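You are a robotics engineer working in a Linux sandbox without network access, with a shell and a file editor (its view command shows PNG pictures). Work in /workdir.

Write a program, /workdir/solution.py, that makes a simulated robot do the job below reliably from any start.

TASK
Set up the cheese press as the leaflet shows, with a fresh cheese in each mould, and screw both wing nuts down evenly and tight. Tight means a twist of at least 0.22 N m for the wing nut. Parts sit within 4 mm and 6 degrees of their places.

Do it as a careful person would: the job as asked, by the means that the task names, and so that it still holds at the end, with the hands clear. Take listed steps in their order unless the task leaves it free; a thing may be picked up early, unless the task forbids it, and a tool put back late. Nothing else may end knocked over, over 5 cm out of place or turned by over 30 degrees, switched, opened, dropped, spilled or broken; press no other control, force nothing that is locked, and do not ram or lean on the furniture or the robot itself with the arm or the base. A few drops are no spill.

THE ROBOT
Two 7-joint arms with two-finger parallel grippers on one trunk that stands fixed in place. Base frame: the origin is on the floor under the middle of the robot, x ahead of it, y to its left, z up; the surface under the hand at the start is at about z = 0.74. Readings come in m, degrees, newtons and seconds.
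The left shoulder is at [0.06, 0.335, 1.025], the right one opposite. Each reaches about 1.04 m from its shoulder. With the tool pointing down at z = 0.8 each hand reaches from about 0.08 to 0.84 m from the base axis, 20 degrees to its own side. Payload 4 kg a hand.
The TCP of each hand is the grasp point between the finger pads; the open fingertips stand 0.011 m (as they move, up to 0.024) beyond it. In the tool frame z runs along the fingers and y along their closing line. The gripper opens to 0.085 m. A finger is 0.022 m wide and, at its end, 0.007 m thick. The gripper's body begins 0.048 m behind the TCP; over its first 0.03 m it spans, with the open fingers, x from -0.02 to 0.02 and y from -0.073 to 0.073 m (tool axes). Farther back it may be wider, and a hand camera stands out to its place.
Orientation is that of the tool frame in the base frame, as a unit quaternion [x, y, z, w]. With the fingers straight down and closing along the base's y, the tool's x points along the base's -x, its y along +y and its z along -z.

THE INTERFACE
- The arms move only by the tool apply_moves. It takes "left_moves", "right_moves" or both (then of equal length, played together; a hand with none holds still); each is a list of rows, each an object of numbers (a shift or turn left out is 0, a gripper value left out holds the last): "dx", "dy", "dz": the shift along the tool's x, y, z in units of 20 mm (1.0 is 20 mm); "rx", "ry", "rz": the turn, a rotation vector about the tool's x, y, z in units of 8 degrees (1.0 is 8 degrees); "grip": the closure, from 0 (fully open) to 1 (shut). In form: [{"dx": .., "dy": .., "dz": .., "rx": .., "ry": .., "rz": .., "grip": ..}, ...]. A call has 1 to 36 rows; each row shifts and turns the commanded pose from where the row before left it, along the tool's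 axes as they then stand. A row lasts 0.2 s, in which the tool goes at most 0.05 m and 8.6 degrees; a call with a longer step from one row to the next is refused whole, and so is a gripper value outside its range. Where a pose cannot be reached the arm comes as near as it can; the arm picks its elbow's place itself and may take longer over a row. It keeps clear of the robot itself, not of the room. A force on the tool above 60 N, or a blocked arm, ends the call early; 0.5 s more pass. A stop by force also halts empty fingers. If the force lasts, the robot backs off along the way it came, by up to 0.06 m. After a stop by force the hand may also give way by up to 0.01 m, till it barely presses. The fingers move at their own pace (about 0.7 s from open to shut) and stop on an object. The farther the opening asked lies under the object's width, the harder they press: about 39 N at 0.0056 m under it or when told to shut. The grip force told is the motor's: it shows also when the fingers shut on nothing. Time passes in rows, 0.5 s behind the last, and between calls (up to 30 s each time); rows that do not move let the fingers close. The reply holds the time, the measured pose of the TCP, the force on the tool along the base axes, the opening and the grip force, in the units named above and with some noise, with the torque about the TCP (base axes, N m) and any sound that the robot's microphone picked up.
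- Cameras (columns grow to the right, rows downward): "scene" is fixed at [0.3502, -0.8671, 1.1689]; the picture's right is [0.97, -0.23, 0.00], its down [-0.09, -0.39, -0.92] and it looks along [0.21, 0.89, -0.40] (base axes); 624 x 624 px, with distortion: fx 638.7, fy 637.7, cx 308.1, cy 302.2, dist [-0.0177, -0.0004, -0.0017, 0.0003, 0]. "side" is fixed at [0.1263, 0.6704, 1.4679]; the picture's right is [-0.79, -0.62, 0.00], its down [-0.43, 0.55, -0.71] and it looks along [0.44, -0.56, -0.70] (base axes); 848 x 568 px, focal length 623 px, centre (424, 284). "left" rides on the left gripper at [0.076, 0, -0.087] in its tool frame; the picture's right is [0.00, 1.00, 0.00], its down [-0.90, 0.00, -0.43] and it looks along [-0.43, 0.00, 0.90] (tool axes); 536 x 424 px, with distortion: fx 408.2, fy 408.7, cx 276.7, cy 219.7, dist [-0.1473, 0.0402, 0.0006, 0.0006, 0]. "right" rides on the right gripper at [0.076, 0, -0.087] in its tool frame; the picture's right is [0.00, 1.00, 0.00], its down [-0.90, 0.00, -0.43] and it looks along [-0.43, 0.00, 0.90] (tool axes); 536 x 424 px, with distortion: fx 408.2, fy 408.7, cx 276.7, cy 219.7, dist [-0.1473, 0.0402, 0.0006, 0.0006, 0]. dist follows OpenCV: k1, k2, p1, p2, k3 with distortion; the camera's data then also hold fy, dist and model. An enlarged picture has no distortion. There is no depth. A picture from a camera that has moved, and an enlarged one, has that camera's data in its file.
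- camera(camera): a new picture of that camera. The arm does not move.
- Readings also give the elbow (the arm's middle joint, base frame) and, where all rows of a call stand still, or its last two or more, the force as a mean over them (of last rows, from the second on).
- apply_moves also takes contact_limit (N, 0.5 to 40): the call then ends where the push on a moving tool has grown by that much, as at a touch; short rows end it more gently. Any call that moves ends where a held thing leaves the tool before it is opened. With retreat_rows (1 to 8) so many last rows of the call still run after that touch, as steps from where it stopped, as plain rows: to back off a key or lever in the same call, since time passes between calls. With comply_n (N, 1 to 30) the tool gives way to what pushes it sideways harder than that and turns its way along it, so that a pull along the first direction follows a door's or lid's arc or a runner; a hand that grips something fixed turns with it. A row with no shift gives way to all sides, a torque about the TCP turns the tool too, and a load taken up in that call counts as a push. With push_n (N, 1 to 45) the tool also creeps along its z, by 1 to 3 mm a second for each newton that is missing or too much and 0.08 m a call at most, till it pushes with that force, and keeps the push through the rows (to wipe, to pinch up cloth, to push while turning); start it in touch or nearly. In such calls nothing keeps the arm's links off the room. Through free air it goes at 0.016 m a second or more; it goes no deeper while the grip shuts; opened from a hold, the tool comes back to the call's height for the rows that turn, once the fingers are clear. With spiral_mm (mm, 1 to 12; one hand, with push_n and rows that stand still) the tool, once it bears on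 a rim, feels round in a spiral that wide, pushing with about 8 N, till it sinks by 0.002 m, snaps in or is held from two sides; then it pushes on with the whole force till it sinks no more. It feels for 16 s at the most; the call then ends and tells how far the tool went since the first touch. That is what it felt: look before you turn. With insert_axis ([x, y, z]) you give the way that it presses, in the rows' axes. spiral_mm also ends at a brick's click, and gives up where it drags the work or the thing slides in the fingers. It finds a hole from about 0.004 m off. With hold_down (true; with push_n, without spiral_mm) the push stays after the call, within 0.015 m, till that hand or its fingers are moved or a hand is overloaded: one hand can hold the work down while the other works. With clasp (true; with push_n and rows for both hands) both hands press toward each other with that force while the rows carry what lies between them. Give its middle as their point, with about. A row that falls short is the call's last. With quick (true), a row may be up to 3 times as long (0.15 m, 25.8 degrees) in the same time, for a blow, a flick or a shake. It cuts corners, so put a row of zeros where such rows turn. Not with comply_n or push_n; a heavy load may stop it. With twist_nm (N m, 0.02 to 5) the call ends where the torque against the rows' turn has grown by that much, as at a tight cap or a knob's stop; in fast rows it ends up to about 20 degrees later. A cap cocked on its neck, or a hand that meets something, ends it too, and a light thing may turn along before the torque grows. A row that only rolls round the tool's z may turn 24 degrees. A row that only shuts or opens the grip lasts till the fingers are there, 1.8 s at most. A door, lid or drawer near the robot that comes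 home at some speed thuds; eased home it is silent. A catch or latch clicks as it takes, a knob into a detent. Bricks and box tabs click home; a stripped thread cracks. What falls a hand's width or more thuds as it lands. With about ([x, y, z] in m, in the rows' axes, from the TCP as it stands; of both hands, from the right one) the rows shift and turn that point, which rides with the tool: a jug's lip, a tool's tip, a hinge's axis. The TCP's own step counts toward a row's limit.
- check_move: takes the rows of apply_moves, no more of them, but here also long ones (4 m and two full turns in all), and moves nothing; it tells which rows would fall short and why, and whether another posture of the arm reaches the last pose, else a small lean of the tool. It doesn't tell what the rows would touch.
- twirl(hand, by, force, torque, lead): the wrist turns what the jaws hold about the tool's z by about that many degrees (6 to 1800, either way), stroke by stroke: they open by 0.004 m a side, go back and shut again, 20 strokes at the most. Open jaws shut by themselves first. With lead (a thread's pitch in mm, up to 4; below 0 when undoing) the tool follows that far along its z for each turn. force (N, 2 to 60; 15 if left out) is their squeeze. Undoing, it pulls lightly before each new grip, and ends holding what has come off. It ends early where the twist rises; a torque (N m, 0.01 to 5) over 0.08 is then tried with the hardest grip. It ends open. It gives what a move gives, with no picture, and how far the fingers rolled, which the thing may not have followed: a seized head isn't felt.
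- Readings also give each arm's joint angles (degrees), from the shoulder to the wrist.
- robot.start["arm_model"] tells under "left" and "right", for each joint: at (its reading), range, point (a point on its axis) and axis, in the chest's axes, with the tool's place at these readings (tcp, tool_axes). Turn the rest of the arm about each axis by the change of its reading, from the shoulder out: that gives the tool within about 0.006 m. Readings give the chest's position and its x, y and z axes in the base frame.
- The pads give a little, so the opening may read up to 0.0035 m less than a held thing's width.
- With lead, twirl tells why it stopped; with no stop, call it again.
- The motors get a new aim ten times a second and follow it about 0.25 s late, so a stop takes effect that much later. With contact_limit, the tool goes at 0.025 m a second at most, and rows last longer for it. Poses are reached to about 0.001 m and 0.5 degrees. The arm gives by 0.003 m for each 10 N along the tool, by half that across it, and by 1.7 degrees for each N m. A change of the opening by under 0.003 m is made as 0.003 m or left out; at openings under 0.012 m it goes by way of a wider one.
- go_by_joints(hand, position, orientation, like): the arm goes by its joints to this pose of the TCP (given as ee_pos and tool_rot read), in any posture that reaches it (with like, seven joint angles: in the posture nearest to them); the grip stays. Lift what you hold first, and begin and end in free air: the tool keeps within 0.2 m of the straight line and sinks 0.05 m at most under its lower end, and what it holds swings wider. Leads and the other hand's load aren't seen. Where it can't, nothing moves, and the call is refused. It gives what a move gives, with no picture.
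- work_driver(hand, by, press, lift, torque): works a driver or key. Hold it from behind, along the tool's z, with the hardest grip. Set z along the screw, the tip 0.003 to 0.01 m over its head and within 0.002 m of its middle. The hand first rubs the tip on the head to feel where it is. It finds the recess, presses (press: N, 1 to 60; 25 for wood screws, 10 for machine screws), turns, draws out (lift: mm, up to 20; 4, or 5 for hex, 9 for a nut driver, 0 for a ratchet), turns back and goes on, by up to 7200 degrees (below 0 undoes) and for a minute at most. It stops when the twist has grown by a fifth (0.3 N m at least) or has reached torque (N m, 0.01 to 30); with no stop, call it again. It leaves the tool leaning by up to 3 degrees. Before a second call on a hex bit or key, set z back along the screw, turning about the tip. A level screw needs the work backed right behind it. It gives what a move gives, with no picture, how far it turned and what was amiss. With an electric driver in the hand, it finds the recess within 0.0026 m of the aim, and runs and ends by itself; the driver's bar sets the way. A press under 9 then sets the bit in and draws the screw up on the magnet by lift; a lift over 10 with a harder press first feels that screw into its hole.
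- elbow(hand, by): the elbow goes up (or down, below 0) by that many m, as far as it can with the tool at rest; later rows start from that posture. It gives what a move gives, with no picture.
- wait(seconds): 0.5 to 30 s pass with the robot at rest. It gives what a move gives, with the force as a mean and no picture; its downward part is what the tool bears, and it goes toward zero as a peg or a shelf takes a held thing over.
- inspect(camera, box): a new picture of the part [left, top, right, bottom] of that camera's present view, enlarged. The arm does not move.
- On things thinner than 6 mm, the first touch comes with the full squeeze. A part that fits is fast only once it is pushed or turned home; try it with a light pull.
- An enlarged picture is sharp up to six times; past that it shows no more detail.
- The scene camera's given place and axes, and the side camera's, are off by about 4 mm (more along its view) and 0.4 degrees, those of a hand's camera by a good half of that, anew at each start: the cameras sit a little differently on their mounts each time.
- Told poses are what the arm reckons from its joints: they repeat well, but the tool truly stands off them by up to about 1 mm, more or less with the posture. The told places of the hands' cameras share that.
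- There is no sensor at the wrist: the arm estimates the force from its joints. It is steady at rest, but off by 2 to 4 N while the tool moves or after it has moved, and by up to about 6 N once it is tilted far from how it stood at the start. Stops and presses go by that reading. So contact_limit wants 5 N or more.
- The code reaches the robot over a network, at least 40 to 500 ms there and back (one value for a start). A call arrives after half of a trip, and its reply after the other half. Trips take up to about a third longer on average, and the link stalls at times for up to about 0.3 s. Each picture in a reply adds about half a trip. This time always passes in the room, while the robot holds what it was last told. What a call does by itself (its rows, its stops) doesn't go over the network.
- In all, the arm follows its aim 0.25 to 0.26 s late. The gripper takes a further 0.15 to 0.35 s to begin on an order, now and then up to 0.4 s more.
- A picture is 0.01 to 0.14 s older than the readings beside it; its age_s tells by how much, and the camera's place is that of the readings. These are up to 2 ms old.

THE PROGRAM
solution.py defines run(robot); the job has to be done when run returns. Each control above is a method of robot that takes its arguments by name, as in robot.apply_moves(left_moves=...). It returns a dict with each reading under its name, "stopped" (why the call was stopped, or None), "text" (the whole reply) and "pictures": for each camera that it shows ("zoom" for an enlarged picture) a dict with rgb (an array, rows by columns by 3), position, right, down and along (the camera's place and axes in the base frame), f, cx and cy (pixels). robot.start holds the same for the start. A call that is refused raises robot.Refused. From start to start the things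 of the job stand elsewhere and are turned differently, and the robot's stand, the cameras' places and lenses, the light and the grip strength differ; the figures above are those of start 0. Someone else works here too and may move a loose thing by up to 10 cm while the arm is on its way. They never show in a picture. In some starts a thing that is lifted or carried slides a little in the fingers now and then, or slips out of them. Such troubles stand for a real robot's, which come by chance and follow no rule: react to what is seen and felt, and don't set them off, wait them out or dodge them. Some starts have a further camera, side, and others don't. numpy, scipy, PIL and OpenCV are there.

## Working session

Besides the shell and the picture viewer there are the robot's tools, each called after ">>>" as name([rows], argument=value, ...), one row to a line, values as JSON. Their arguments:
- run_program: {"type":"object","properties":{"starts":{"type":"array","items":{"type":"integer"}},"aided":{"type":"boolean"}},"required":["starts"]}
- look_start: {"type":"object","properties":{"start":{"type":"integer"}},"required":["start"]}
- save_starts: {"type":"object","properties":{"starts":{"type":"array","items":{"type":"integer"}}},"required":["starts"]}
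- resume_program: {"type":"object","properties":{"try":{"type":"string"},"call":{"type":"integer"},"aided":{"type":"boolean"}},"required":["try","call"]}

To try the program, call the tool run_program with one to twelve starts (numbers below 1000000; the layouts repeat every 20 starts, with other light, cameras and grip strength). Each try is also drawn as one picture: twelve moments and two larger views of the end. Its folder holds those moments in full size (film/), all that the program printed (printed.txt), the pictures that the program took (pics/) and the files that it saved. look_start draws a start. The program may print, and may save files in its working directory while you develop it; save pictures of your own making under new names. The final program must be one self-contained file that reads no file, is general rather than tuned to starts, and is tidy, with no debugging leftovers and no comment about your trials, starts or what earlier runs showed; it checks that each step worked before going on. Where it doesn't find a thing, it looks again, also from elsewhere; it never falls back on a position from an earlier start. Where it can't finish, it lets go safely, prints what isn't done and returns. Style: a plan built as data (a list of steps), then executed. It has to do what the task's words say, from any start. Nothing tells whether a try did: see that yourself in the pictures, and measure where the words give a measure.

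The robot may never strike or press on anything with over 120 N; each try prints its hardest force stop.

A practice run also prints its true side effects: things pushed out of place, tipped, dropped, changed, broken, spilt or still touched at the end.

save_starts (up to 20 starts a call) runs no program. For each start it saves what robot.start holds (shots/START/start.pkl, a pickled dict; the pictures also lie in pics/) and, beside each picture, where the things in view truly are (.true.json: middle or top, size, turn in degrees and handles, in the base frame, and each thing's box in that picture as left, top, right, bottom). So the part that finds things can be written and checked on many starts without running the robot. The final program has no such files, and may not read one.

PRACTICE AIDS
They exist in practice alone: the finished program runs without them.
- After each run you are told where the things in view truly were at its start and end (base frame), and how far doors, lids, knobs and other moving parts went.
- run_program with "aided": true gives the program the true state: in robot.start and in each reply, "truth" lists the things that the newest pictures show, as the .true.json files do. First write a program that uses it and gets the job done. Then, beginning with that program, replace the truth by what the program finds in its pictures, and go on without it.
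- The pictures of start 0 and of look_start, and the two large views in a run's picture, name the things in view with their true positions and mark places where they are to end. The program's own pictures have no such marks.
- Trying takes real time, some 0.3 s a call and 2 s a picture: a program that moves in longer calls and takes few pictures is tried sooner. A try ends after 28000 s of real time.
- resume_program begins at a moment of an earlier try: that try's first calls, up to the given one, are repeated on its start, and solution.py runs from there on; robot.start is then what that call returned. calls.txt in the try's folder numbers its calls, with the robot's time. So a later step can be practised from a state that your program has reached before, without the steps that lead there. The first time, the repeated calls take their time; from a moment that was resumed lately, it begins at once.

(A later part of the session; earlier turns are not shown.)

```bash
cd /workdir; cat src/d_* src/e_*
```

```text
# ---------------------------------------------------------------------------------------- arms

UPPER_ARM, FOREARM = 0.4208, 0.3143
NEAREST, FARTHEST = 0.29, 0.727
ROW_KEYS = "dx", "dy", "dz", "rx", "ry", "rz"

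Load = namedtuple("Load", "thing grip pose")


class Slipped(Trouble):
    """The held part has left the fingers."""


def pointing(yaw, pitch=0.0):
    """The tool pointing down; at yaw 0 its camera is toward the robot, and pitch raises the camera."""
    return spin(Z, yaw) @ spin(Y, pitch) @ np.diag([-1.0, 1.0, -1.0])


def yaw_and_lean(R):
    lean = unit(np.cross(-Z, R[:, 2])) * np.degrees(np.arccos(np.clip(-R[2, 2], -1, 1)))
    return bearing(-(spin(lean, -1) @ R)[:, 0]), lean


class Hand:
    """One arm with its gripper and camera; aim is the pose that it was last told to hold."""

    def __init__(self, robot, name, side):
        self.robot, self.name, self.side = robot, name, side
        self.shoulder = np.array(robot.start["chest position"]) + (0.06, 0.335 * side, 0)
        self.lens = robot.start["pictures"][name]
        self.load, self.parked = None, False
        self.read(robot.start)
        self.resync()
        self.told_mount = self.mount = self.pose.inverse() @ camera_pose(self.lens)

    def read(self, reply):
        position, turn, self.force, self.torque, self.opening, self.squeeze, joints = (
            np.array(reply[f"{self.name}_{key}"])
            for key in ("ee_pos", "tool_rot", "ft_force", "ft_torque", "grip_width", "finger_force", "joint angles"))
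        self.pose, self.wrist_roll = Pose(position, Rotation.from_quat(turn).as_matrix()), -self.side * joints[6]

    def resync(self):
        self.aim, self.landings = self.pose, 1

    def arm(self, pose):
        """The line from the shoulder to the wrist."""
        return pose.p - WRIST * pose.R[:, 2] - self.shoulder

    def heading(self, pose):
        """The wrist's roll: 0 with the camera away from the shoulder. It cannot pass through 180."""
        return wrap(yaw_and_lean(pose.R)[0] - bearing(self.arm(pose)) - 180)

    def turn_to(self, goal):
        present = self.wrist_roll + wrap(self.heading(self.aim) - self.wrist_roll)
        return self.heading(goal) - present + wrap(bearing(self.arm(goal)) - bearing(self.arm(self.aim)))

    def strain(self, pose):
        """How awkward a pose is for the arm; infinite if it is out of safe reach."""
        arm, heading, across = self.arm(pose), abs(self.heading(pose)), -self.side * pose.p[1]
        reach = norm(arm)
        if not NEAREST + 0.006 < reach < FARTHEST - 0.006 or heading > 150 or across > 0.22 or arm[0] < 0.1:
            return np.inf
        dip = np.degrees(np.arccos((reach ** 2 + FOREARM ** 2 - UPPER_ARM ** 2) / (2 * reach * FOREARM)))
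        forearm = spin(unit(np.cross(Z, arm)), dip) @ unit(arm)
        if forearm @ pose.R[:, 2] < -0.34 or pose.R[2, 2] > -0.57:
            return np.inf
        return (heading / 150) ** 4 + max(0, reach - 0.69) / 0.04 + max(0, 0.36 - reach) / 0.1 + 2 * max(0, across)

    def leaned(self, pose, pivot=None):
        """The pose, leaned just as far as it takes to bring the wrist within reach."""
        for _ in range(25):
            arm = self.arm(pose)
            excess = norm(arm) - np.clip(norm(arm), NEAREST, FARTHEST)
            if abs(excess) < 0.0002:
                break
            pose = pose.turned(-unit(np.cross(Z, arm)) * np.clip(150 * excess, -4, 4), pivot)
        return pose

    def way(self, start, goal, turn=None, step=0.04, swing=7.5):
        """Poses along the straight line, eased at both ends and at most step and swing apart."""
        (yaw, lean), (goal_yaw, goal_lean) = yaw_and_lean(start.R), yaw_and_lean(goal.R)
        turn = wrap(goal_yaw - yaw) if turn is None else turn + wrap(goal_yaw - yaw - turn)

        def at(t):
            R = spin(lean + t * (goal_lean - lean), 1) @ pointing(yaw + t * turn)
            return self.leaned(Pose(start.p + t * (goal.p - start.p), R))

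        shares = np.linspace(0, 1, 17)
        poses = [at(t) for t in shares]
        progress = np.cumsum([0] + [max(norm(b.p - a.p) / step, norm(turn_of(a.R.T @ b.R)) / swing, 1e-9)
                                    for a, b in zip(poses, poses[1:])])
        strides = np.ones(int(progress[-1] + 2) if progress[-1] > 0.5 else 1)
        strides[[0, -1]] = 0.5
        return [at(t) for t in np.interp(np.cumsum(strides) / strides.sum() * progress[-1], progress, shares)]

    def send(self, rows, **limits):
        reply = self.robot.apply_moves(**{self.name + "_moves": rows}, **limits)
        self.read(reply)
        self.parked = False
        stopped = reply["stopped"]
        if stopped:
            self.resync()
        if self.load and ("left the tool" in (stopped or "") or not self.holds(self.load.grip.jaws.width)):
            raise Slipped(f"the {self.load.thing.kind.name} slipped out of the fingers")
        return stopped

    def holds(self, width):
        return max(width - 0.006, width / 3) < self.opening < width + 0.004

    def play(self, poses, opening=None, **limits):
        """Goes through the poses; tells whether one of the limits ended the move early."""
        for first in range(0, len(poses), 36):
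            part, rows = poses[first:first + 36], []
            for before, after in zip([self.aim] + part, part):
                step = before.inverse() @ after
                values = np.round(np.r_[step.p / 0.02, turn_of(step.R) / 8], 6)
                rows.append({key: float(value) for key, value in zip(ROW_KEYS, values)})
            if opening is not None:
                rows[0]["grip"] = float(1 - opening / FULL_OPENING)
            stopped = self.send(rows, **limits)
            if stopped and not limits:
                raise Trouble(f"the {self.name} arm stopped: {stopped}")
            if stopped:
                return True
            self.settle_on(part[-1], limits)
        return False

    def settle_on(self, aim, limits):
        """Follows the pose that the arm is holding, which shows in where it lands in free air."""
        self.aim = aim
        off, twist = self.pose.p - aim.p, turn_of(self.pose.R @ aim.R.T)
        if "push_n" in limits:
            self.resync()
        elif norm(off) > 0.006 or norm(twist) > 3:
            self.resync()
            raise Trouble(f"the {self.name} arm fell {norm(off) / MM:.0f} mm short")
        elif not limits:
            self.landings = min(self.landings + 1, 5)
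            self.aim = aim.turned(twist / self.landings).shifted(off / self.landings)

    def move(self, goal, step=0.04, **limits):
        return self.play(self.way(self.aim, goal, step=step), **limits)

    def rise(self, height, step=0.012):
        self.move(self.aim.shifted(height * Z), step)

    def feel(self, goal, limit=6):
        """Comes down onto the goal, gently at the end; tells how far from it a touch ended the move."""
        height = max(0, self.aim.p[2] - goal.p[2])
        poses = [self.aim, goal.shifted(height * Z), goal.shifted(min(height, 0.009) * Z), goal]
        ways = [self.way(a, b, step=step) for a, b, step in zip(poses, poses[1:], (0.005, 0.005, 0.002))]
        return norm(goal.p - self.pose.p) if self.play(sum(ways, []), contact_limit=limit) else 0.0

    def roll(self, degrees, pace):
        """The poses of a roll about the tool's own axis, clockwise as seen from above."""
        count = max(1, int(np.ceil(abs(degrees) / pace)))
        return [self.aim @ Pose(R=spin(Z, degrees * n / count)) for n in range(1, count + 1)]

    def open_to(self, opening):
        self.send([{"grip": float(1 - opening / FULL_OPENING)}])

    def clearance(self, tool, obstacles, floor, opening=None):
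        """The room that the hand and its load have to spare at a pose."""
        gaps = obstacles.gaps(tool, hand_boxes(opening or self.opening), floor) - BOX_MARGINS
        if self.load:
            gaps = np.r_[gaps, obstacles.gaps(tool @ self.load.pose, self.load.thing.kind.shape.bounds[None], floor)]
        return gaps.min()

    def in_the_way(self, tool, opening=None):
        """What blocks the camera's view: the fingers, and the load if there is one."""
        screens = [(finger_shape(opening or self.opening), tool)]
        return screens + [(self.load.thing.kind.shape, tool @ self.load.pose)] if self.load else screens

    def look(self, box=None):
        """A view from the hand's camera, enlarged if a box is given, and the tool's pose for it."""
        reply = self.robot.inspect(camera=self.name, box=box) if box else self.robot.camera(camera=self.name)
        picture, = reply["pictures"].values()
        tool = camera_pose(picture) @ self.told_mount.inverse()
        return View(picture, tool @ self.mount, self.in_the_way(tool)), tool

    def calibrate(self):
        """Finds where the camera truly sits from how it sees the hand's own pads."""
        offsets = []
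        for opening in (0.045, 0.035, 0.025, 0.04, 0.03):
            self.open_to(opening)
            view, _ = self.look(box=[170, 225, 384, 395])
            view.camera, view.screens = self.told_mount, []
            found = fit([view], pad_strips(self.opening), Pose(), freedom(0.008 * np.eye(3)))
            if found.quality > 0.6:
                offsets.append(found.pose.p)
            if len(offsets) >= 2 and norm(offsets[-1] - offsets[-2]) < 0.0008:
                self.mount = self.told_mount.shifted(-np.mean(offsets[-2:], 0))
                return
        raise Trouble(f"the {self.name} camera does not make out its own fingers")


# ------------------------------------------------------------------------------------ the room

STOCK = [BASE, LEAFLET, BAR, PAN, BOARD] + 2 * [MOULD, CHEESE, FOLLOWER, PUSHER, WASHER, NUT]
CELL = 0.004
CORNER, FAR_CORNER = np.array([0.15, -0.68]), np.array([1.1, 0.68])


class Thing:
    """A thing on the table; its pose is None while it is not known or the thing is in a hand."""

    def __init__(self, kind, pose=None, rest=UPRIGHT):
        self.kind, self.pose, self.rest = kind, pose, rest
        self.fitted, self.last_seen = False, None

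    @property
    def skin(self):
        return self.pose(self.kind.shape.skin)

    def lose(self, near=None):
        self.last_seen, self.pose, self.fitted = self.pose.p if near is None else near, None, False


def look_alikes(period, pose, rest=UPRIGHT):
    """The poses in which a part looks the same as in this one."""
    return [pose] if rest.tilt else [pose @ Pose(R=spin(Z, yaw)) for yaw in range(0, 360, period or 15)]


def likest(kind, pose, model):
    return min(look_alikes(kind.period, pose), key=lambda alike: abs(wrap(alike.yaw - model.yaw)))


def levelled(pose, rest):
    """The pose without any lean, or without any roll about its own axis for a part that lies."""
    if not rest.tilt:
        return Pose.flat(*pose.p, pose.yaw)
    hub = pose(rest.local(rest.p[2] * Z))
    return Pose.flat(hub[0], hub[1], TABLE, bearing(pose.R[:, 2]) - 90) @ rest


def cells(points):
    return np.round((points[..., :2].clip(CORNER, FAR_CORNER - CELL) - CORNER) / CELL).astype(np.int32)


def footprints(clouds):
    """A floor plan with each cloud's convex outline filled in."""
    plan = np.zeros(cells(FAR_CORNER)[::-1] + 1, np.uint8)
    for cloud in clouds:
        cv2.fillConvexPoly(plan, cv2.convexHull(cells(cloud)), 1)
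    return plan


def plan_values(plan, points):
    return plan[tuple(cells(points).T[::-1])]


class Room:
    """What is known of the things on the table."""

    def __init__(self):
        self.things = [Thing(kind) for kind in STOCK]
        self.base, self.washer_rest = self.things[0], Thing(REST)
        self.press = []
        self.add_to_press(self.base)
        self.table, self.sides = np.zeros((0, 3)), (0.0, 0.0)
        self.mirages = []

    def known(self, without=()):
        return [thing for thing in (*self.things, self.washer_rest) if thing.pose and thing not in without]

    def loose(self, kind):
        return [thing for thing in self.things if thing.kind is kind and not thing.fitted]

    def nearest(self, kind, point):
        return min((part for part in self.press if part.kind is kind), key=lambda part: norm(part.pose.p - point))

    def part(self, kind, side):
        """The press's part of this kind on the left (1) or right (-1)."""
        return self.nearest(kind, self.base.pose(side * ROD * X))

    def screens(self, target=None):
        """What may hide the target; the base does not hide its own rods."""
        without = [target, self.base] if target and target.kind is ROD_END else [target]
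        return [(thing.kind.shape, thing.pose) for thing in self.known(without)]

    def obstacles(self, without=()):
        return Obstacles([thing.skin for thing in self.known(without)], self.sides)

    def add_rods(self):
        self.base.pose = likest(BASE, self.base.pose, Pose(R=spin(Z, 90)))
        for side in (-1, 1):
            self.add_to_press(Thing(ROD_END, self.base.pose @ Pose((side * ROD, 0, ROD_TOP))))

    def add_to_press(self, thing):
        thing.fitted = True
        self.press.append(thing)

    def place(self, thing, pose):
        """Notes a thing's pose; the press moves as a whole, and the washers' rest with a washer on it."""
        move = Pose(pose.p - thing.pose.p) if thing.kind is NUT else pose @ thing.pose.inverse()
        if thing.fitted:
            for part in self.press:
                part.pose = move @ part.pose
        elif thing.rest is ON_POST and self.washer_rest.pose and norm(pose.p - thing.pose.p) > 0.003:
            self.washer_rest.pose = move @ self.washer_rest.pose
        thing.pose = pose

    def take_stock(self, views, wanted, low=CORNER, high=FAR_CORNER):
        """Searches views from above for the wanted things, which must not be known at present."""
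        chart, finds = Chart(views, low, high), []
        for kind in dict.fromkeys(thing.kind for thing in wanted):
            for rest in kind.rests:
                for score, guess in chart.search(kind, rest, 2 * STOCK.count(kind) + 1):
                    if score > 0.1 and sum(k is kind and norm(p - guess.p) < 0.01 for k, p in self.mirages) < 2:
                        found = fit(views, kind.shape, guess, on_table(kind, rest, 0.006, 6), self.screens())
                        finds.append((np.sqrt(score * found.quality), kind, rest, found.pose))
        for score, kind, rest, pose in sorted(finds, key=lambda find: -find[0]):
            missing = [thing for thing in wanted if thing.kind is kind and not thing.pose]
            taken = footprints(thing.skin for thing in self.known([self.washer_rest]))
            if missing and score > 0.33 and plan_values(taken, pose(kind.shape.skin)).mean() < 0.3:
                missing[0].pose, missing[0].rest = pose, rest
        posts = [thing.pose.p for thing in self.loose(WASHER) if thing.pose and thing.rest is ON_POST]
        if len(posts) == 2 and norm(posts[0] - posts[1]) < 0.06:
            self.washer_rest.pose = Pose.flat(*np.mean(posts, 0)[:2], TABLE, bearing(posts[0] - posts[1]))
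        self.note_table()

    def note_table(self):
        """All between the places where parts have been seen is table; furniture may stand close beside that."""
        points = np.vstack([self.table] + [thing.skin for thing in self.known() if thing.kind is not LEAFLET])
        if len(points):
            right = points[:, 1].min() - (0.02 if len(self.table) else 0.09)
            self.sides = min(self.sides[0], right), max(self.sides[1], points[:, 1].max() + 0.02)
            self.table = points[cv2.convexHull(points[:, :2].astype(np.float32), returnPoints=False).ravel()]

    def free_spots(self, thing, rest):
        """Lists of poses in which the thing could be set down, one list for each place, the best place first."""
        others = footprints(other.skin for other in self.known([thing]))
        gaps = cv2.distanceTransform(1 - others, cv2.DIST_L2, 3) * CELL * footprints([self.table])
        skin = thing.kind.shape.skin[::3]
        period = 360 if rest.tilt else thing.kind.period
        spots = []
        for x, y in itertools.product(np.arange(0.28, 0.7, 0.025), np.arange(-0.35, 0.36, 0.05)):
            poses = [Pose.flat(x, y, TABLE, yaw) @ rest for yaw in range(0, period or 1, 30)]
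            rooms = [plan_values(gaps, pose(skin)).min() for pose in poses]
            if max(rooms) > 0.012:
                merit = min(max(rooms), 0.07) - 0.08 * np.hypot(x - 0.42, y)
                spots.append((merit, [pose for pose, room in zip(poses, rooms) if room > 0.012]))
        return [poses for _, poses in sorted(spots, key=lambda spot: -spot[0])]


class Obstacles:
    """Points that a hand has to keep clear of, with the table and whatever stands to both sides of the parts."""

    def __init__(self, clouds, sides):
        self.points, self.sides = np.vstack([np.zeros((0, 3))] + clouds), sides

    def gaps(self, tool, boxes, floor=TABLE):
        """For each box riding on the tool, how far it is from the nearest obstacle."""
        centres, halves = tool(boxes.mean(1)), (boxes[:, 1] - boxes[:, 0]) / 2 @ np.abs(tool.R.T)
        lows, highs = centres - halves, centres + halves
        beside = np.minimum(lows[:, 1] - self.sides[0], self.sides[1] - highs[:, 1])
        gaps = np.minimum(lows[:, 2] - floor, np.maximum(beside, lows[:, 2] - TABLE - 0.24))
        near = ((self.points > lows.min(0) - 0.035) & (self.points < highs.max(0) + 0.035)).all(1)
        if near.any():
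            points = tool.local(self.points[near])[:, None]
            gaps = np.minimum(gaps, np.maximum(boxes[:, 0] - points, points - boxes[:, 1]).max(2).min(0))
        return gaps

    def squeeze(self, tool, opening):
        """How cramped the empty hand is at a pose; infinite if it may touch something."""
        spare = self.gaps(tool, hand_boxes(opening)) - BOX_MARGINS
        return np.inf if spare.min() < 0 else 0.5 * ((1 - spare / 0.012).clip(0) ** 2)[::2].sum()
```

```bash
cd /workdir; cat src/f_* src/g_*
```

```text
# ------------------------------------------------------------------------------ grips and carries

# Widths between the pads: of the part, on the way to it, as asked for when holding, and to let go.
Jaws = namedtuple("Jaws", "width opening squeeze release")
# The tool's pose in the part's frame, the point it pinches, and whether the part can be fitted from this grip.
Grip = namedtuple("Grip", "tool point jaws roll cost fine")
# A pose to bring a part to: how high it starts to go in, how far above it it is let go, and its turn on the way in.
Goal = namedtuple("Goal", "pose rest entry drop swing fine", defaults=(0.0, 0.0, 0.0, False))
Carry = namedtuple("Carry", "cost hand thing grip pick goal")

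APPROACH, HOVER = 0.035, 0.008
JAWS = {kind: Jaws(*np.array(widths) * MM) for kind, widths in {
    PAN: (2, 25, 0, 20), BOARD: (14, 35, 0, 30), MOULD: (60, 80, 0, 70), CHEESE: (51, 72, 49.4, 62),
    FOLLOWER: (16, 35, 0, 28), PUSHER: (38, 58, 0, 50), BAR: (34, 50, 0, 46), WASHER: (28, 44, 0, 38),
    NUT: (48, 64, 0, 60)}.items()}


def pinches(point, yaws, floor, jaws, rest=UPRIGHT, rolls=(0,), cost=0.0, fine=True):
    """Grips on a point of a resting part, in millimetres, with the pads' lowest corner at the height floor."""
    point = np.array(point) * MM
    for yaw, pitch, roll in itertools.product(yaws, (0, 10, -10, 20, -20, 30, -30), rolls):
        R = pointing(yaw, pitch)
        depth = (point[2] - floor * MM - PAD_HALF * abs(R[2, 0])) / -R[2, 2]
        tool = rest.inverse() @ Pose(point + (depth - fingertip(jaws.width)) * R[:, 2], R)
        awkward = cost + 0.04 * abs(pitch) + 0.02 * max(0, -pitch) + 0.1 * abs(roll)
        yield Grip(tool, rest.local(point), jaws, roll, awkward, fine and abs(pitch) <= 20)


def bar_grips():
    for side, (offset, cost) in itertools.product((-1, 1), ((50, 0.0), (70, 0.8), (100, 1.5))):
        point, yaw = (side * offset, 0, 11), 90 + 90 * side
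        yield from pinches(point, [yaw], 3, JAWS[BAR], UPRIGHT, (0, 6, -6, 12, -12, 18, -18), cost, offset < 80)
        yield from pinches(point, [yaw + 180], 3, JAWS[BAR], cost=cost + 0.5, fine=False)


def lying_nut_grips():
    """From above, to move the nut, and slanted from its wings' side, to tip it onto its foot."""
    yield from pinches((0, 2.5, 9), (90, 270), 1.5, JAWS[NUT], NUT_LYING, fine=False)
    yield from pinches((0, -3, 9), (0, 180), 1.5, Jaws(0.0155, 0.036, 0.0, 0.03), NUT_LYING, cost=2.0, fine=False)
    R, point = pointing(90, 50), np.array([0, 0.0025, 0.009])
    tool = Pose(point - R @ (-0.005, 0, fingertip(0.048) - 0.0045), R)
    yield Grip(NUT_LYING.inverse() @ tool, NUT_LYING.local(point), JAWS[NUT], 0, 0.0, False)


GRIPS = {key: sorted(grips, key=lambda grip: grip.cost) for key, grips in {
    (PAN, UPRIGHT): [*pinches((20, 46, 13), [180], 7, JAWS[PAN]), *pinches((-20, 46, 13), [0], 7, JAWS[PAN])],
    (BOARD, UPRIGHT): pinches((0, 0, 26), range(0, 180, 30), 17, JAWS[BOARD]),
    (MOULD, UPRIGHT): pinches((0, 0, 38), [0], 25, JAWS[MOULD]),
    (CHEESE, UPRIGHT): pinches((0, 0, 37), [0], 29, JAWS[CHEESE]),
    (FOLLOWER, UPRIGHT): pinches((0, 0, 23), [0], 15, JAWS[FOLLOWER]),
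    (PUSHER, UPRIGHT): pinches((0, 0, 20), [0], 10, JAWS[PUSHER]),
    (BAR, UPRIGHT): bar_grips(),
    (WASHER, ON_POST): pinches((0, 0, 2), [0], -4, JAWS[WASHER]),
    (WASHER, UPRIGHT): pinches((0, 0, 2.5), [0], 1.1, JAWS[WASHER]),
    (NUT, UPRIGHT): pinches((0, 0, 14), [90], 5, JAWS[NUT]),
    (NUT, NUT_LYING): lying_nut_grips()}.items()}


def picking_pose(grip, part):
    """A rolled hand comes in a little higher, and the part lines up with its pads as they shut."""
    tool = part @ grip.tool
    lift = abs(np.sin(np.radians(grip.roll))) * (grip.jaws.opening / 2 + 0.007)
    return tool.turned(grip.roll * unit(level(tool.R[:, 0])), part(grip.point)).shifted(lift * Z)


def resting_pose(goal, held):
    """The tool's pose that brings a part, held at this pose, to where it is let go."""
    return (goal.pose @ held.inverse()).shifted(goal.drop * Z)


class Planner:
    """Chooses hand, grip and goal for one thing, by way of free spots on the table if need be."""

    def __init__(self, room, hands, thing, failures):
        self.room, self.hands, self.thing, self.failures = room, hands, thing, failures
        self.obstacles = room.obstacles([thing])

    def cost_of(self, hand, tools, opening, rises):
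        cost = max(hand.strain(tool) for tool in tools)
        if cost < np.inf:
            cost += max(self.obstacles.squeeze(tool, opening) for tool in tools)
        if cost < np.inf:
            cost += max(self.obstacles.squeeze(tools[0].shifted(rise * Z), opening) for rise in rises) / 2
        return cost + sum(norm(tools[0].p - failed.p) < 0.03 and norm(turn_of(tools[0].R.T @ failed.R)) < 25
                          for failed in self.failures)

    def best_pick(self, hand, grip, pose, rest):
        options = []
        for part in look_alikes(self.thing.kind.period, pose, rest):
            tool = picking_pose(grip, part)
            tools = [tool, tool.shifted(APPROACH * Z)]
            options.append((self.cost_of(hand, tools, grip.jaws.opening, (0.02, 0.05, 0.08, 0.12)), part))
        return min(options, key=lambda option: option[0])

    def best_goal(self, hand, grip, held, goals):
        options = [(np.inf, None)]
        for goal in goals:
            period = 0 if goal.swing else self.thing.kind.period
            for pose in look_alikes(period, goal.pose, goal.rest) if grip.fine or not goal.fine else ():
                choice = goal._replace(pose=pose)
                tool = resting_pose(choice, held)
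                tools = [tool, tool.shifted((goal.entry + HOVER) * Z)]
                tools += [tool.turned(-share * goal.swing * Z, pose.p) for share in (0.5, 1) if goal.swing]
                options.append((self.cost_of(hand, tools, grip.jaws.release, (0.03, 0.06, 0.1)), choice))
        return min(options, key=lambda option: option[0])

    def best_carry(self, pose, rest, goals, memory):
        """The cheapest single carry from a pose to one of the goals; memory keeps what the goals cost."""
        best = Carry(np.inf, *[None] * 5)
        for grip, hand in itertools.product(GRIPS[self.thing.kind, rest], self.hands):
            key = hand, grip.tool.p.tobytes(), grip.tool.R.tobytes(), grip.fine
            if grip.cost >= best.cost or memory.get(key, [0])[0] + grip.cost >= best.cost:
                continue
            cost, part = self.best_pick(hand, grip, pose, rest)
            if grip.cost + cost < best.cost:
                if key not in memory:
                    memory[key] = self.best_goal(hand, grip, grip.tool.inverse(), goals)
                if grip.cost + cost + memory[key][0] < best.cost:
                    best = Carry(grip.cost + cost + memory[key][0], hand, self.thing, grip, part, memory[key][1])
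        return best

    def stepping_stones(self, goals, rest, limit):
        """Free spots from which one carry leads to one of the goals."""
        stones, memory, places = [], {}, 0
        for poses in self.room.free_spots(self.thing, rest)[:40]:
            good = [Goal(pose, rest) for pose in poses if self.best_carry(pose, rest, goals, memory).cost < limit]
            stones, places = stones + good, places + bool(good)
            if places == 5:
                break
        return stones

    def spot_for_load(self, hand):
        """A free spot on the table on which the hand can put what it holds."""
        for rest in sorted(set(self.thing.kind.rests) - {ON_POST}, key=lambda rest: rest.tilt):
            options = [self.best_goal(hand, hand.load.grip, hand.load.pose, [Goal(pose, rest) for pose in poses])
                       for poses in self.room.free_spots(self.thing, rest)[:40]]
            ranked = [(cost + 0.03 * rank, goal) for rank, (cost, goal) in enumerate(options) if cost < np.inf]
            if ranked:
                return min(ranked, key=lambda option: option[0])[1]
        raise GiveUp(f"there is no room to put the {self.thing.kind.name} down")

    def next_carry(self, seat):
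        """The first of the fewest carries that bring the thing to its seat, with easy ones preferred."""
        thing = self.thing
        for limit in (3.5, 6.0, np.inf):
            goals = [seat]
            for rest in (UPRIGHT, thing.rest if thing.rest.tilt else None, None):
                carry = self.best_carry(thing.pose, thing.rest, goals, {})
                if carry.cost < limit:
                    return carry._replace(cost=carry.cost + 10 * (not carry.goal.fine) + 10 * bool(carry.goal.rest.tilt))
                if rest is None:
                    break
                goals = self.stepping_stones(goals, rest, limit)
        return None


# ---------------------------------------------------------------------- getting about and looking

OVER_PARTS, OVER_PRESS = TABLE + 0.058, TABLE + ROD_TOP + 0.007
STRAIGHT_DOWN = 25.5
SURVEY = (0.40, 0.14), (0.68, 0.14), (0.68, 0.42), (0.40, 0.42)
SIDESTEPS = sorted(itertools.product((0, 0.02, 0.045, -0.025), (0, -0.03, 0.03, -0.07, 0.07)), key=norm)
CONVINCING = 0.3


class Missing(Trouble):
    """A thing is not where it was last seen."""

    def __init__(self, thing):
        super().__init__(f"the {thing.kind.name} is not where it was")
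        self.thing = thing


class Pilot:
    """Takes the hands round the room without touching anything, and keeps the room up to date."""

    def __init__(self, robot):
        self.hands = Hand(robot, "left", 1), Hand(robot, "right", -1)
        self.room = Room()

    def legs(self, hand, goal):
        """Up, across and down, at the lowest height at which the way across is clear."""
        obstacles, turn = self.room.obstacles(), hand.turn_to(goal)
        spare = min(0.02, (norm(level(goal.p - hand.aim.p)) + 0.003 * abs(turn)) / 5)
        for height in np.arange(max(hand.aim.p[2], goal.p[2]), 1.25, 0.012):
            start, end = (pose.shifted((height - pose.p[2]) * Z) for pose in (hand.aim, goal))
            across = hand.way(start, end, turn)
            if all(hand.clearance(pose, obstacles, TABLE + 0.01) > spare for pose in [start, *across]):
                return [leg for leg, rise in ((hand.way(hand.aim, start, step=0.025), start.p - hand.aim.p), (across, Z),
                                              (hand.way(end, goal, step=0.016), end.p - goal.p)) if rise[2] > 0]
        raise Trouble(f"there is no clear way for the {hand.name} hand")

    def go(self, hand, goal, opening=None):
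        hand.play([pose for leg in self.legs(hand, goal) for pose in leg + leg[-1:]], opening)

    def come_over(self, hand, goal):
        """Goes to stand above a pose, if it is more than a small correction away."""
        if norm(level(goal.p - hand.aim.p)) > 0.006:
            self.go(hand, goal.shifted(max(0, hand.aim.p[2] - goal.p[2]) * Z))

    def park(self, hand):
        if not hand.parked:
            self.go(hand, Pose((0.38, 0.44 * hand.side, 1.06), pointing(180)))
            hand.parked = True

    def travel(self, hand, goal, opening=None):
        """Goes to a pose with the other hand out of the way."""
        for other in self.hands:
            if other is not hand:
                self.park(other)
        self.go(hand, goal, opening)

    def vantage(self, hand, work, things, floor, opening=None):
        """A clear pose near the place of work from which the camera tells best where the things are."""
        obstacles, ahead = self.room.obstacles(), unit(level(-work.R[:, 0]))
        best = np.inf, None
        for back, aside in SIDESTEPS:
            tool = work.shifted(aside * np.cross(Z, ahead) - back * ahead)
            cost = 0.006 * np.hypot(back, aside)
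            if cost > best[0] - 0.0006:
                break
            while (spare := hand.clearance(hand.leaned(tool), obstacles, floor, opening)) < 0.002 and tool.p[2] < 1.2:
                tool = tool.shifted(np.clip(0.0025 - spare, 0.002, 0.02) * Z)
            tool = hand.leaned(tool)
            sight = Sight(hand.lens, tool @ hand.mount, hand.in_the_way(tool, opening))
            for thing in things:
                free = on_table(thing.kind, thing.rest, 0.005, 3)
                trace = Trace(sight, thing.kind.shape, thing.pose, free, self.room.screens(thing))
                seen = trace.weights.sum() / thing.kind.shape.edges[:, 6].sum()
                cost += (3 * doubt_of(thing.kind.shape, thing.pose, free, trace.firmness())
                         + 0.005 * norm(sight.camera.p - thing.pose.p) + 0.003 * max(0, 0.5 - seen)) / len(things)
            best = min(best, (cost, tool), key=lambda option: option[0])
        return best[1]

    def locate(self, view, thing, shift=0.005, turn=3):
        """Corrects a thing's pose from a view."""
        free = on_table(thing.kind, thing.rest, shift, turn)
        if thing.rest.tilt:
            free = np.vstack([free, freedom(turns=[20 * thing.pose.R[:, 2]])])
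        found = fit([view], thing.kind.shape, thing.pose, free, self.room.screens(thing))
        if found.quality < CONVINCING or found.doubt > 0.001:
            raise Missing(thing)
        self.room.place(thing, levelled(found.pose, thing.rest))

    def check_hold(self, hand, view, tool):
        """Corrects from a view how the part sits in the fingers, where it may have slid or swung."""
        thing, grip, held = hand.load
        pose, pinch = tool @ held, tool(grip.tool.local(grip.point))
        view.screens, fits = view.screens[:1], []
        for shift, swing, twist in ((0.002, 1.5, 1.0), (0.008, 12, 3)):
            turns = [swing * tool.R[:, 1]]
            if thing.kind.period:
                turns.append((20 if thing.kind is NUT else 3 * twist if thing.kind is BOARD else twist / 2) * pose.R[:, 2])
            free = freedom([shift * tool.R[:, 0], shift / 2 * tool.R[:, 2], 0.0006 * tool.R[:, 1]], turns, pose.p - pinch)
            fits.append(fit([view], thing.kind.shape, pose, free, self.room.screens(thing)))
        found = fits[1] if fits[1].quality > 1.08 * fits[0].quality else fits[0]
        if found.quality < CONVINCING:
            raise Trouble(f"the {thing.kind.name} is not made out between the fingers")
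        hand.load = hand.load._replace(pose=tool.inverse() @ found.pose)
        view.screens = hand.in_the_way(tool)

    def look_down(self, hand, x, y, height):
        """A view from straight above a place."""
        tool = Pose(R=pointing(180, STRAIGHT_DOWN))
        self.travel(hand, tool.shifted((x, y, height) - tool(hand.mount.p)), None if hand.load else FULL_OPENING)
        return hand.look()[0]

    def survey(self, wanted, shift=(0, 0)):
        views = [self.look_down(hand, x + shift[0], (y + shift[1]) * hand.side, 1.19)
                 for hand in self.hands for x, y in SURVEY]
        self.room.take_stock(views, wanted)

    def search(self, wanted):
        """Looks for things that are not known: first round where they were, then all over, from new places."""
        for thing in wanted:
            if thing.last_seen is not None and not thing.pose:
                x, y = thing.last_seen[:2].clip((0.3, -0.5), (0.68, 0.5))
                hand = min(self.hands, key=lambda hand: (bool(hand.load), -hand.side * y))
                y = hand.side * max(hand.side * y, -0.15)
                views = [self.look_down(hand, x + dx, y + dy, 1.17) for dx, dy in ((-0.04, 0.04), (0.02, -0.04))]
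                self.room.take_stock(views, [thing], thing.last_seen[:2] - 0.2, thing.last_seen[:2] + 0.2)
        for shift in (0, 0), (-0.06, 0.07), (0.03, -0.08):
            wanted = [thing for thing in wanted if not thing.pose]
            if wanted:
                self.survey(wanted, shift)
        return [thing for thing in wanted if not thing.pose]

    def find_press(self):
        """Finds the base again, and with it all that stands on it."""
        room, before = self.room, self.room.base.pose
        seats = {part: before.inverse() @ part.pose for part in room.press}
        room.base.last_seen = before.p
        for part in seats:
            part.pose = None
        missing = self.search([room.base])
        now = before if missing else likest(BASE, room.base.pose, before)
        for part, seat in seats.items():
            part.pose = now @ seat
        if missing:
            raise GiveUp("the press is nowhere to be seen")
```

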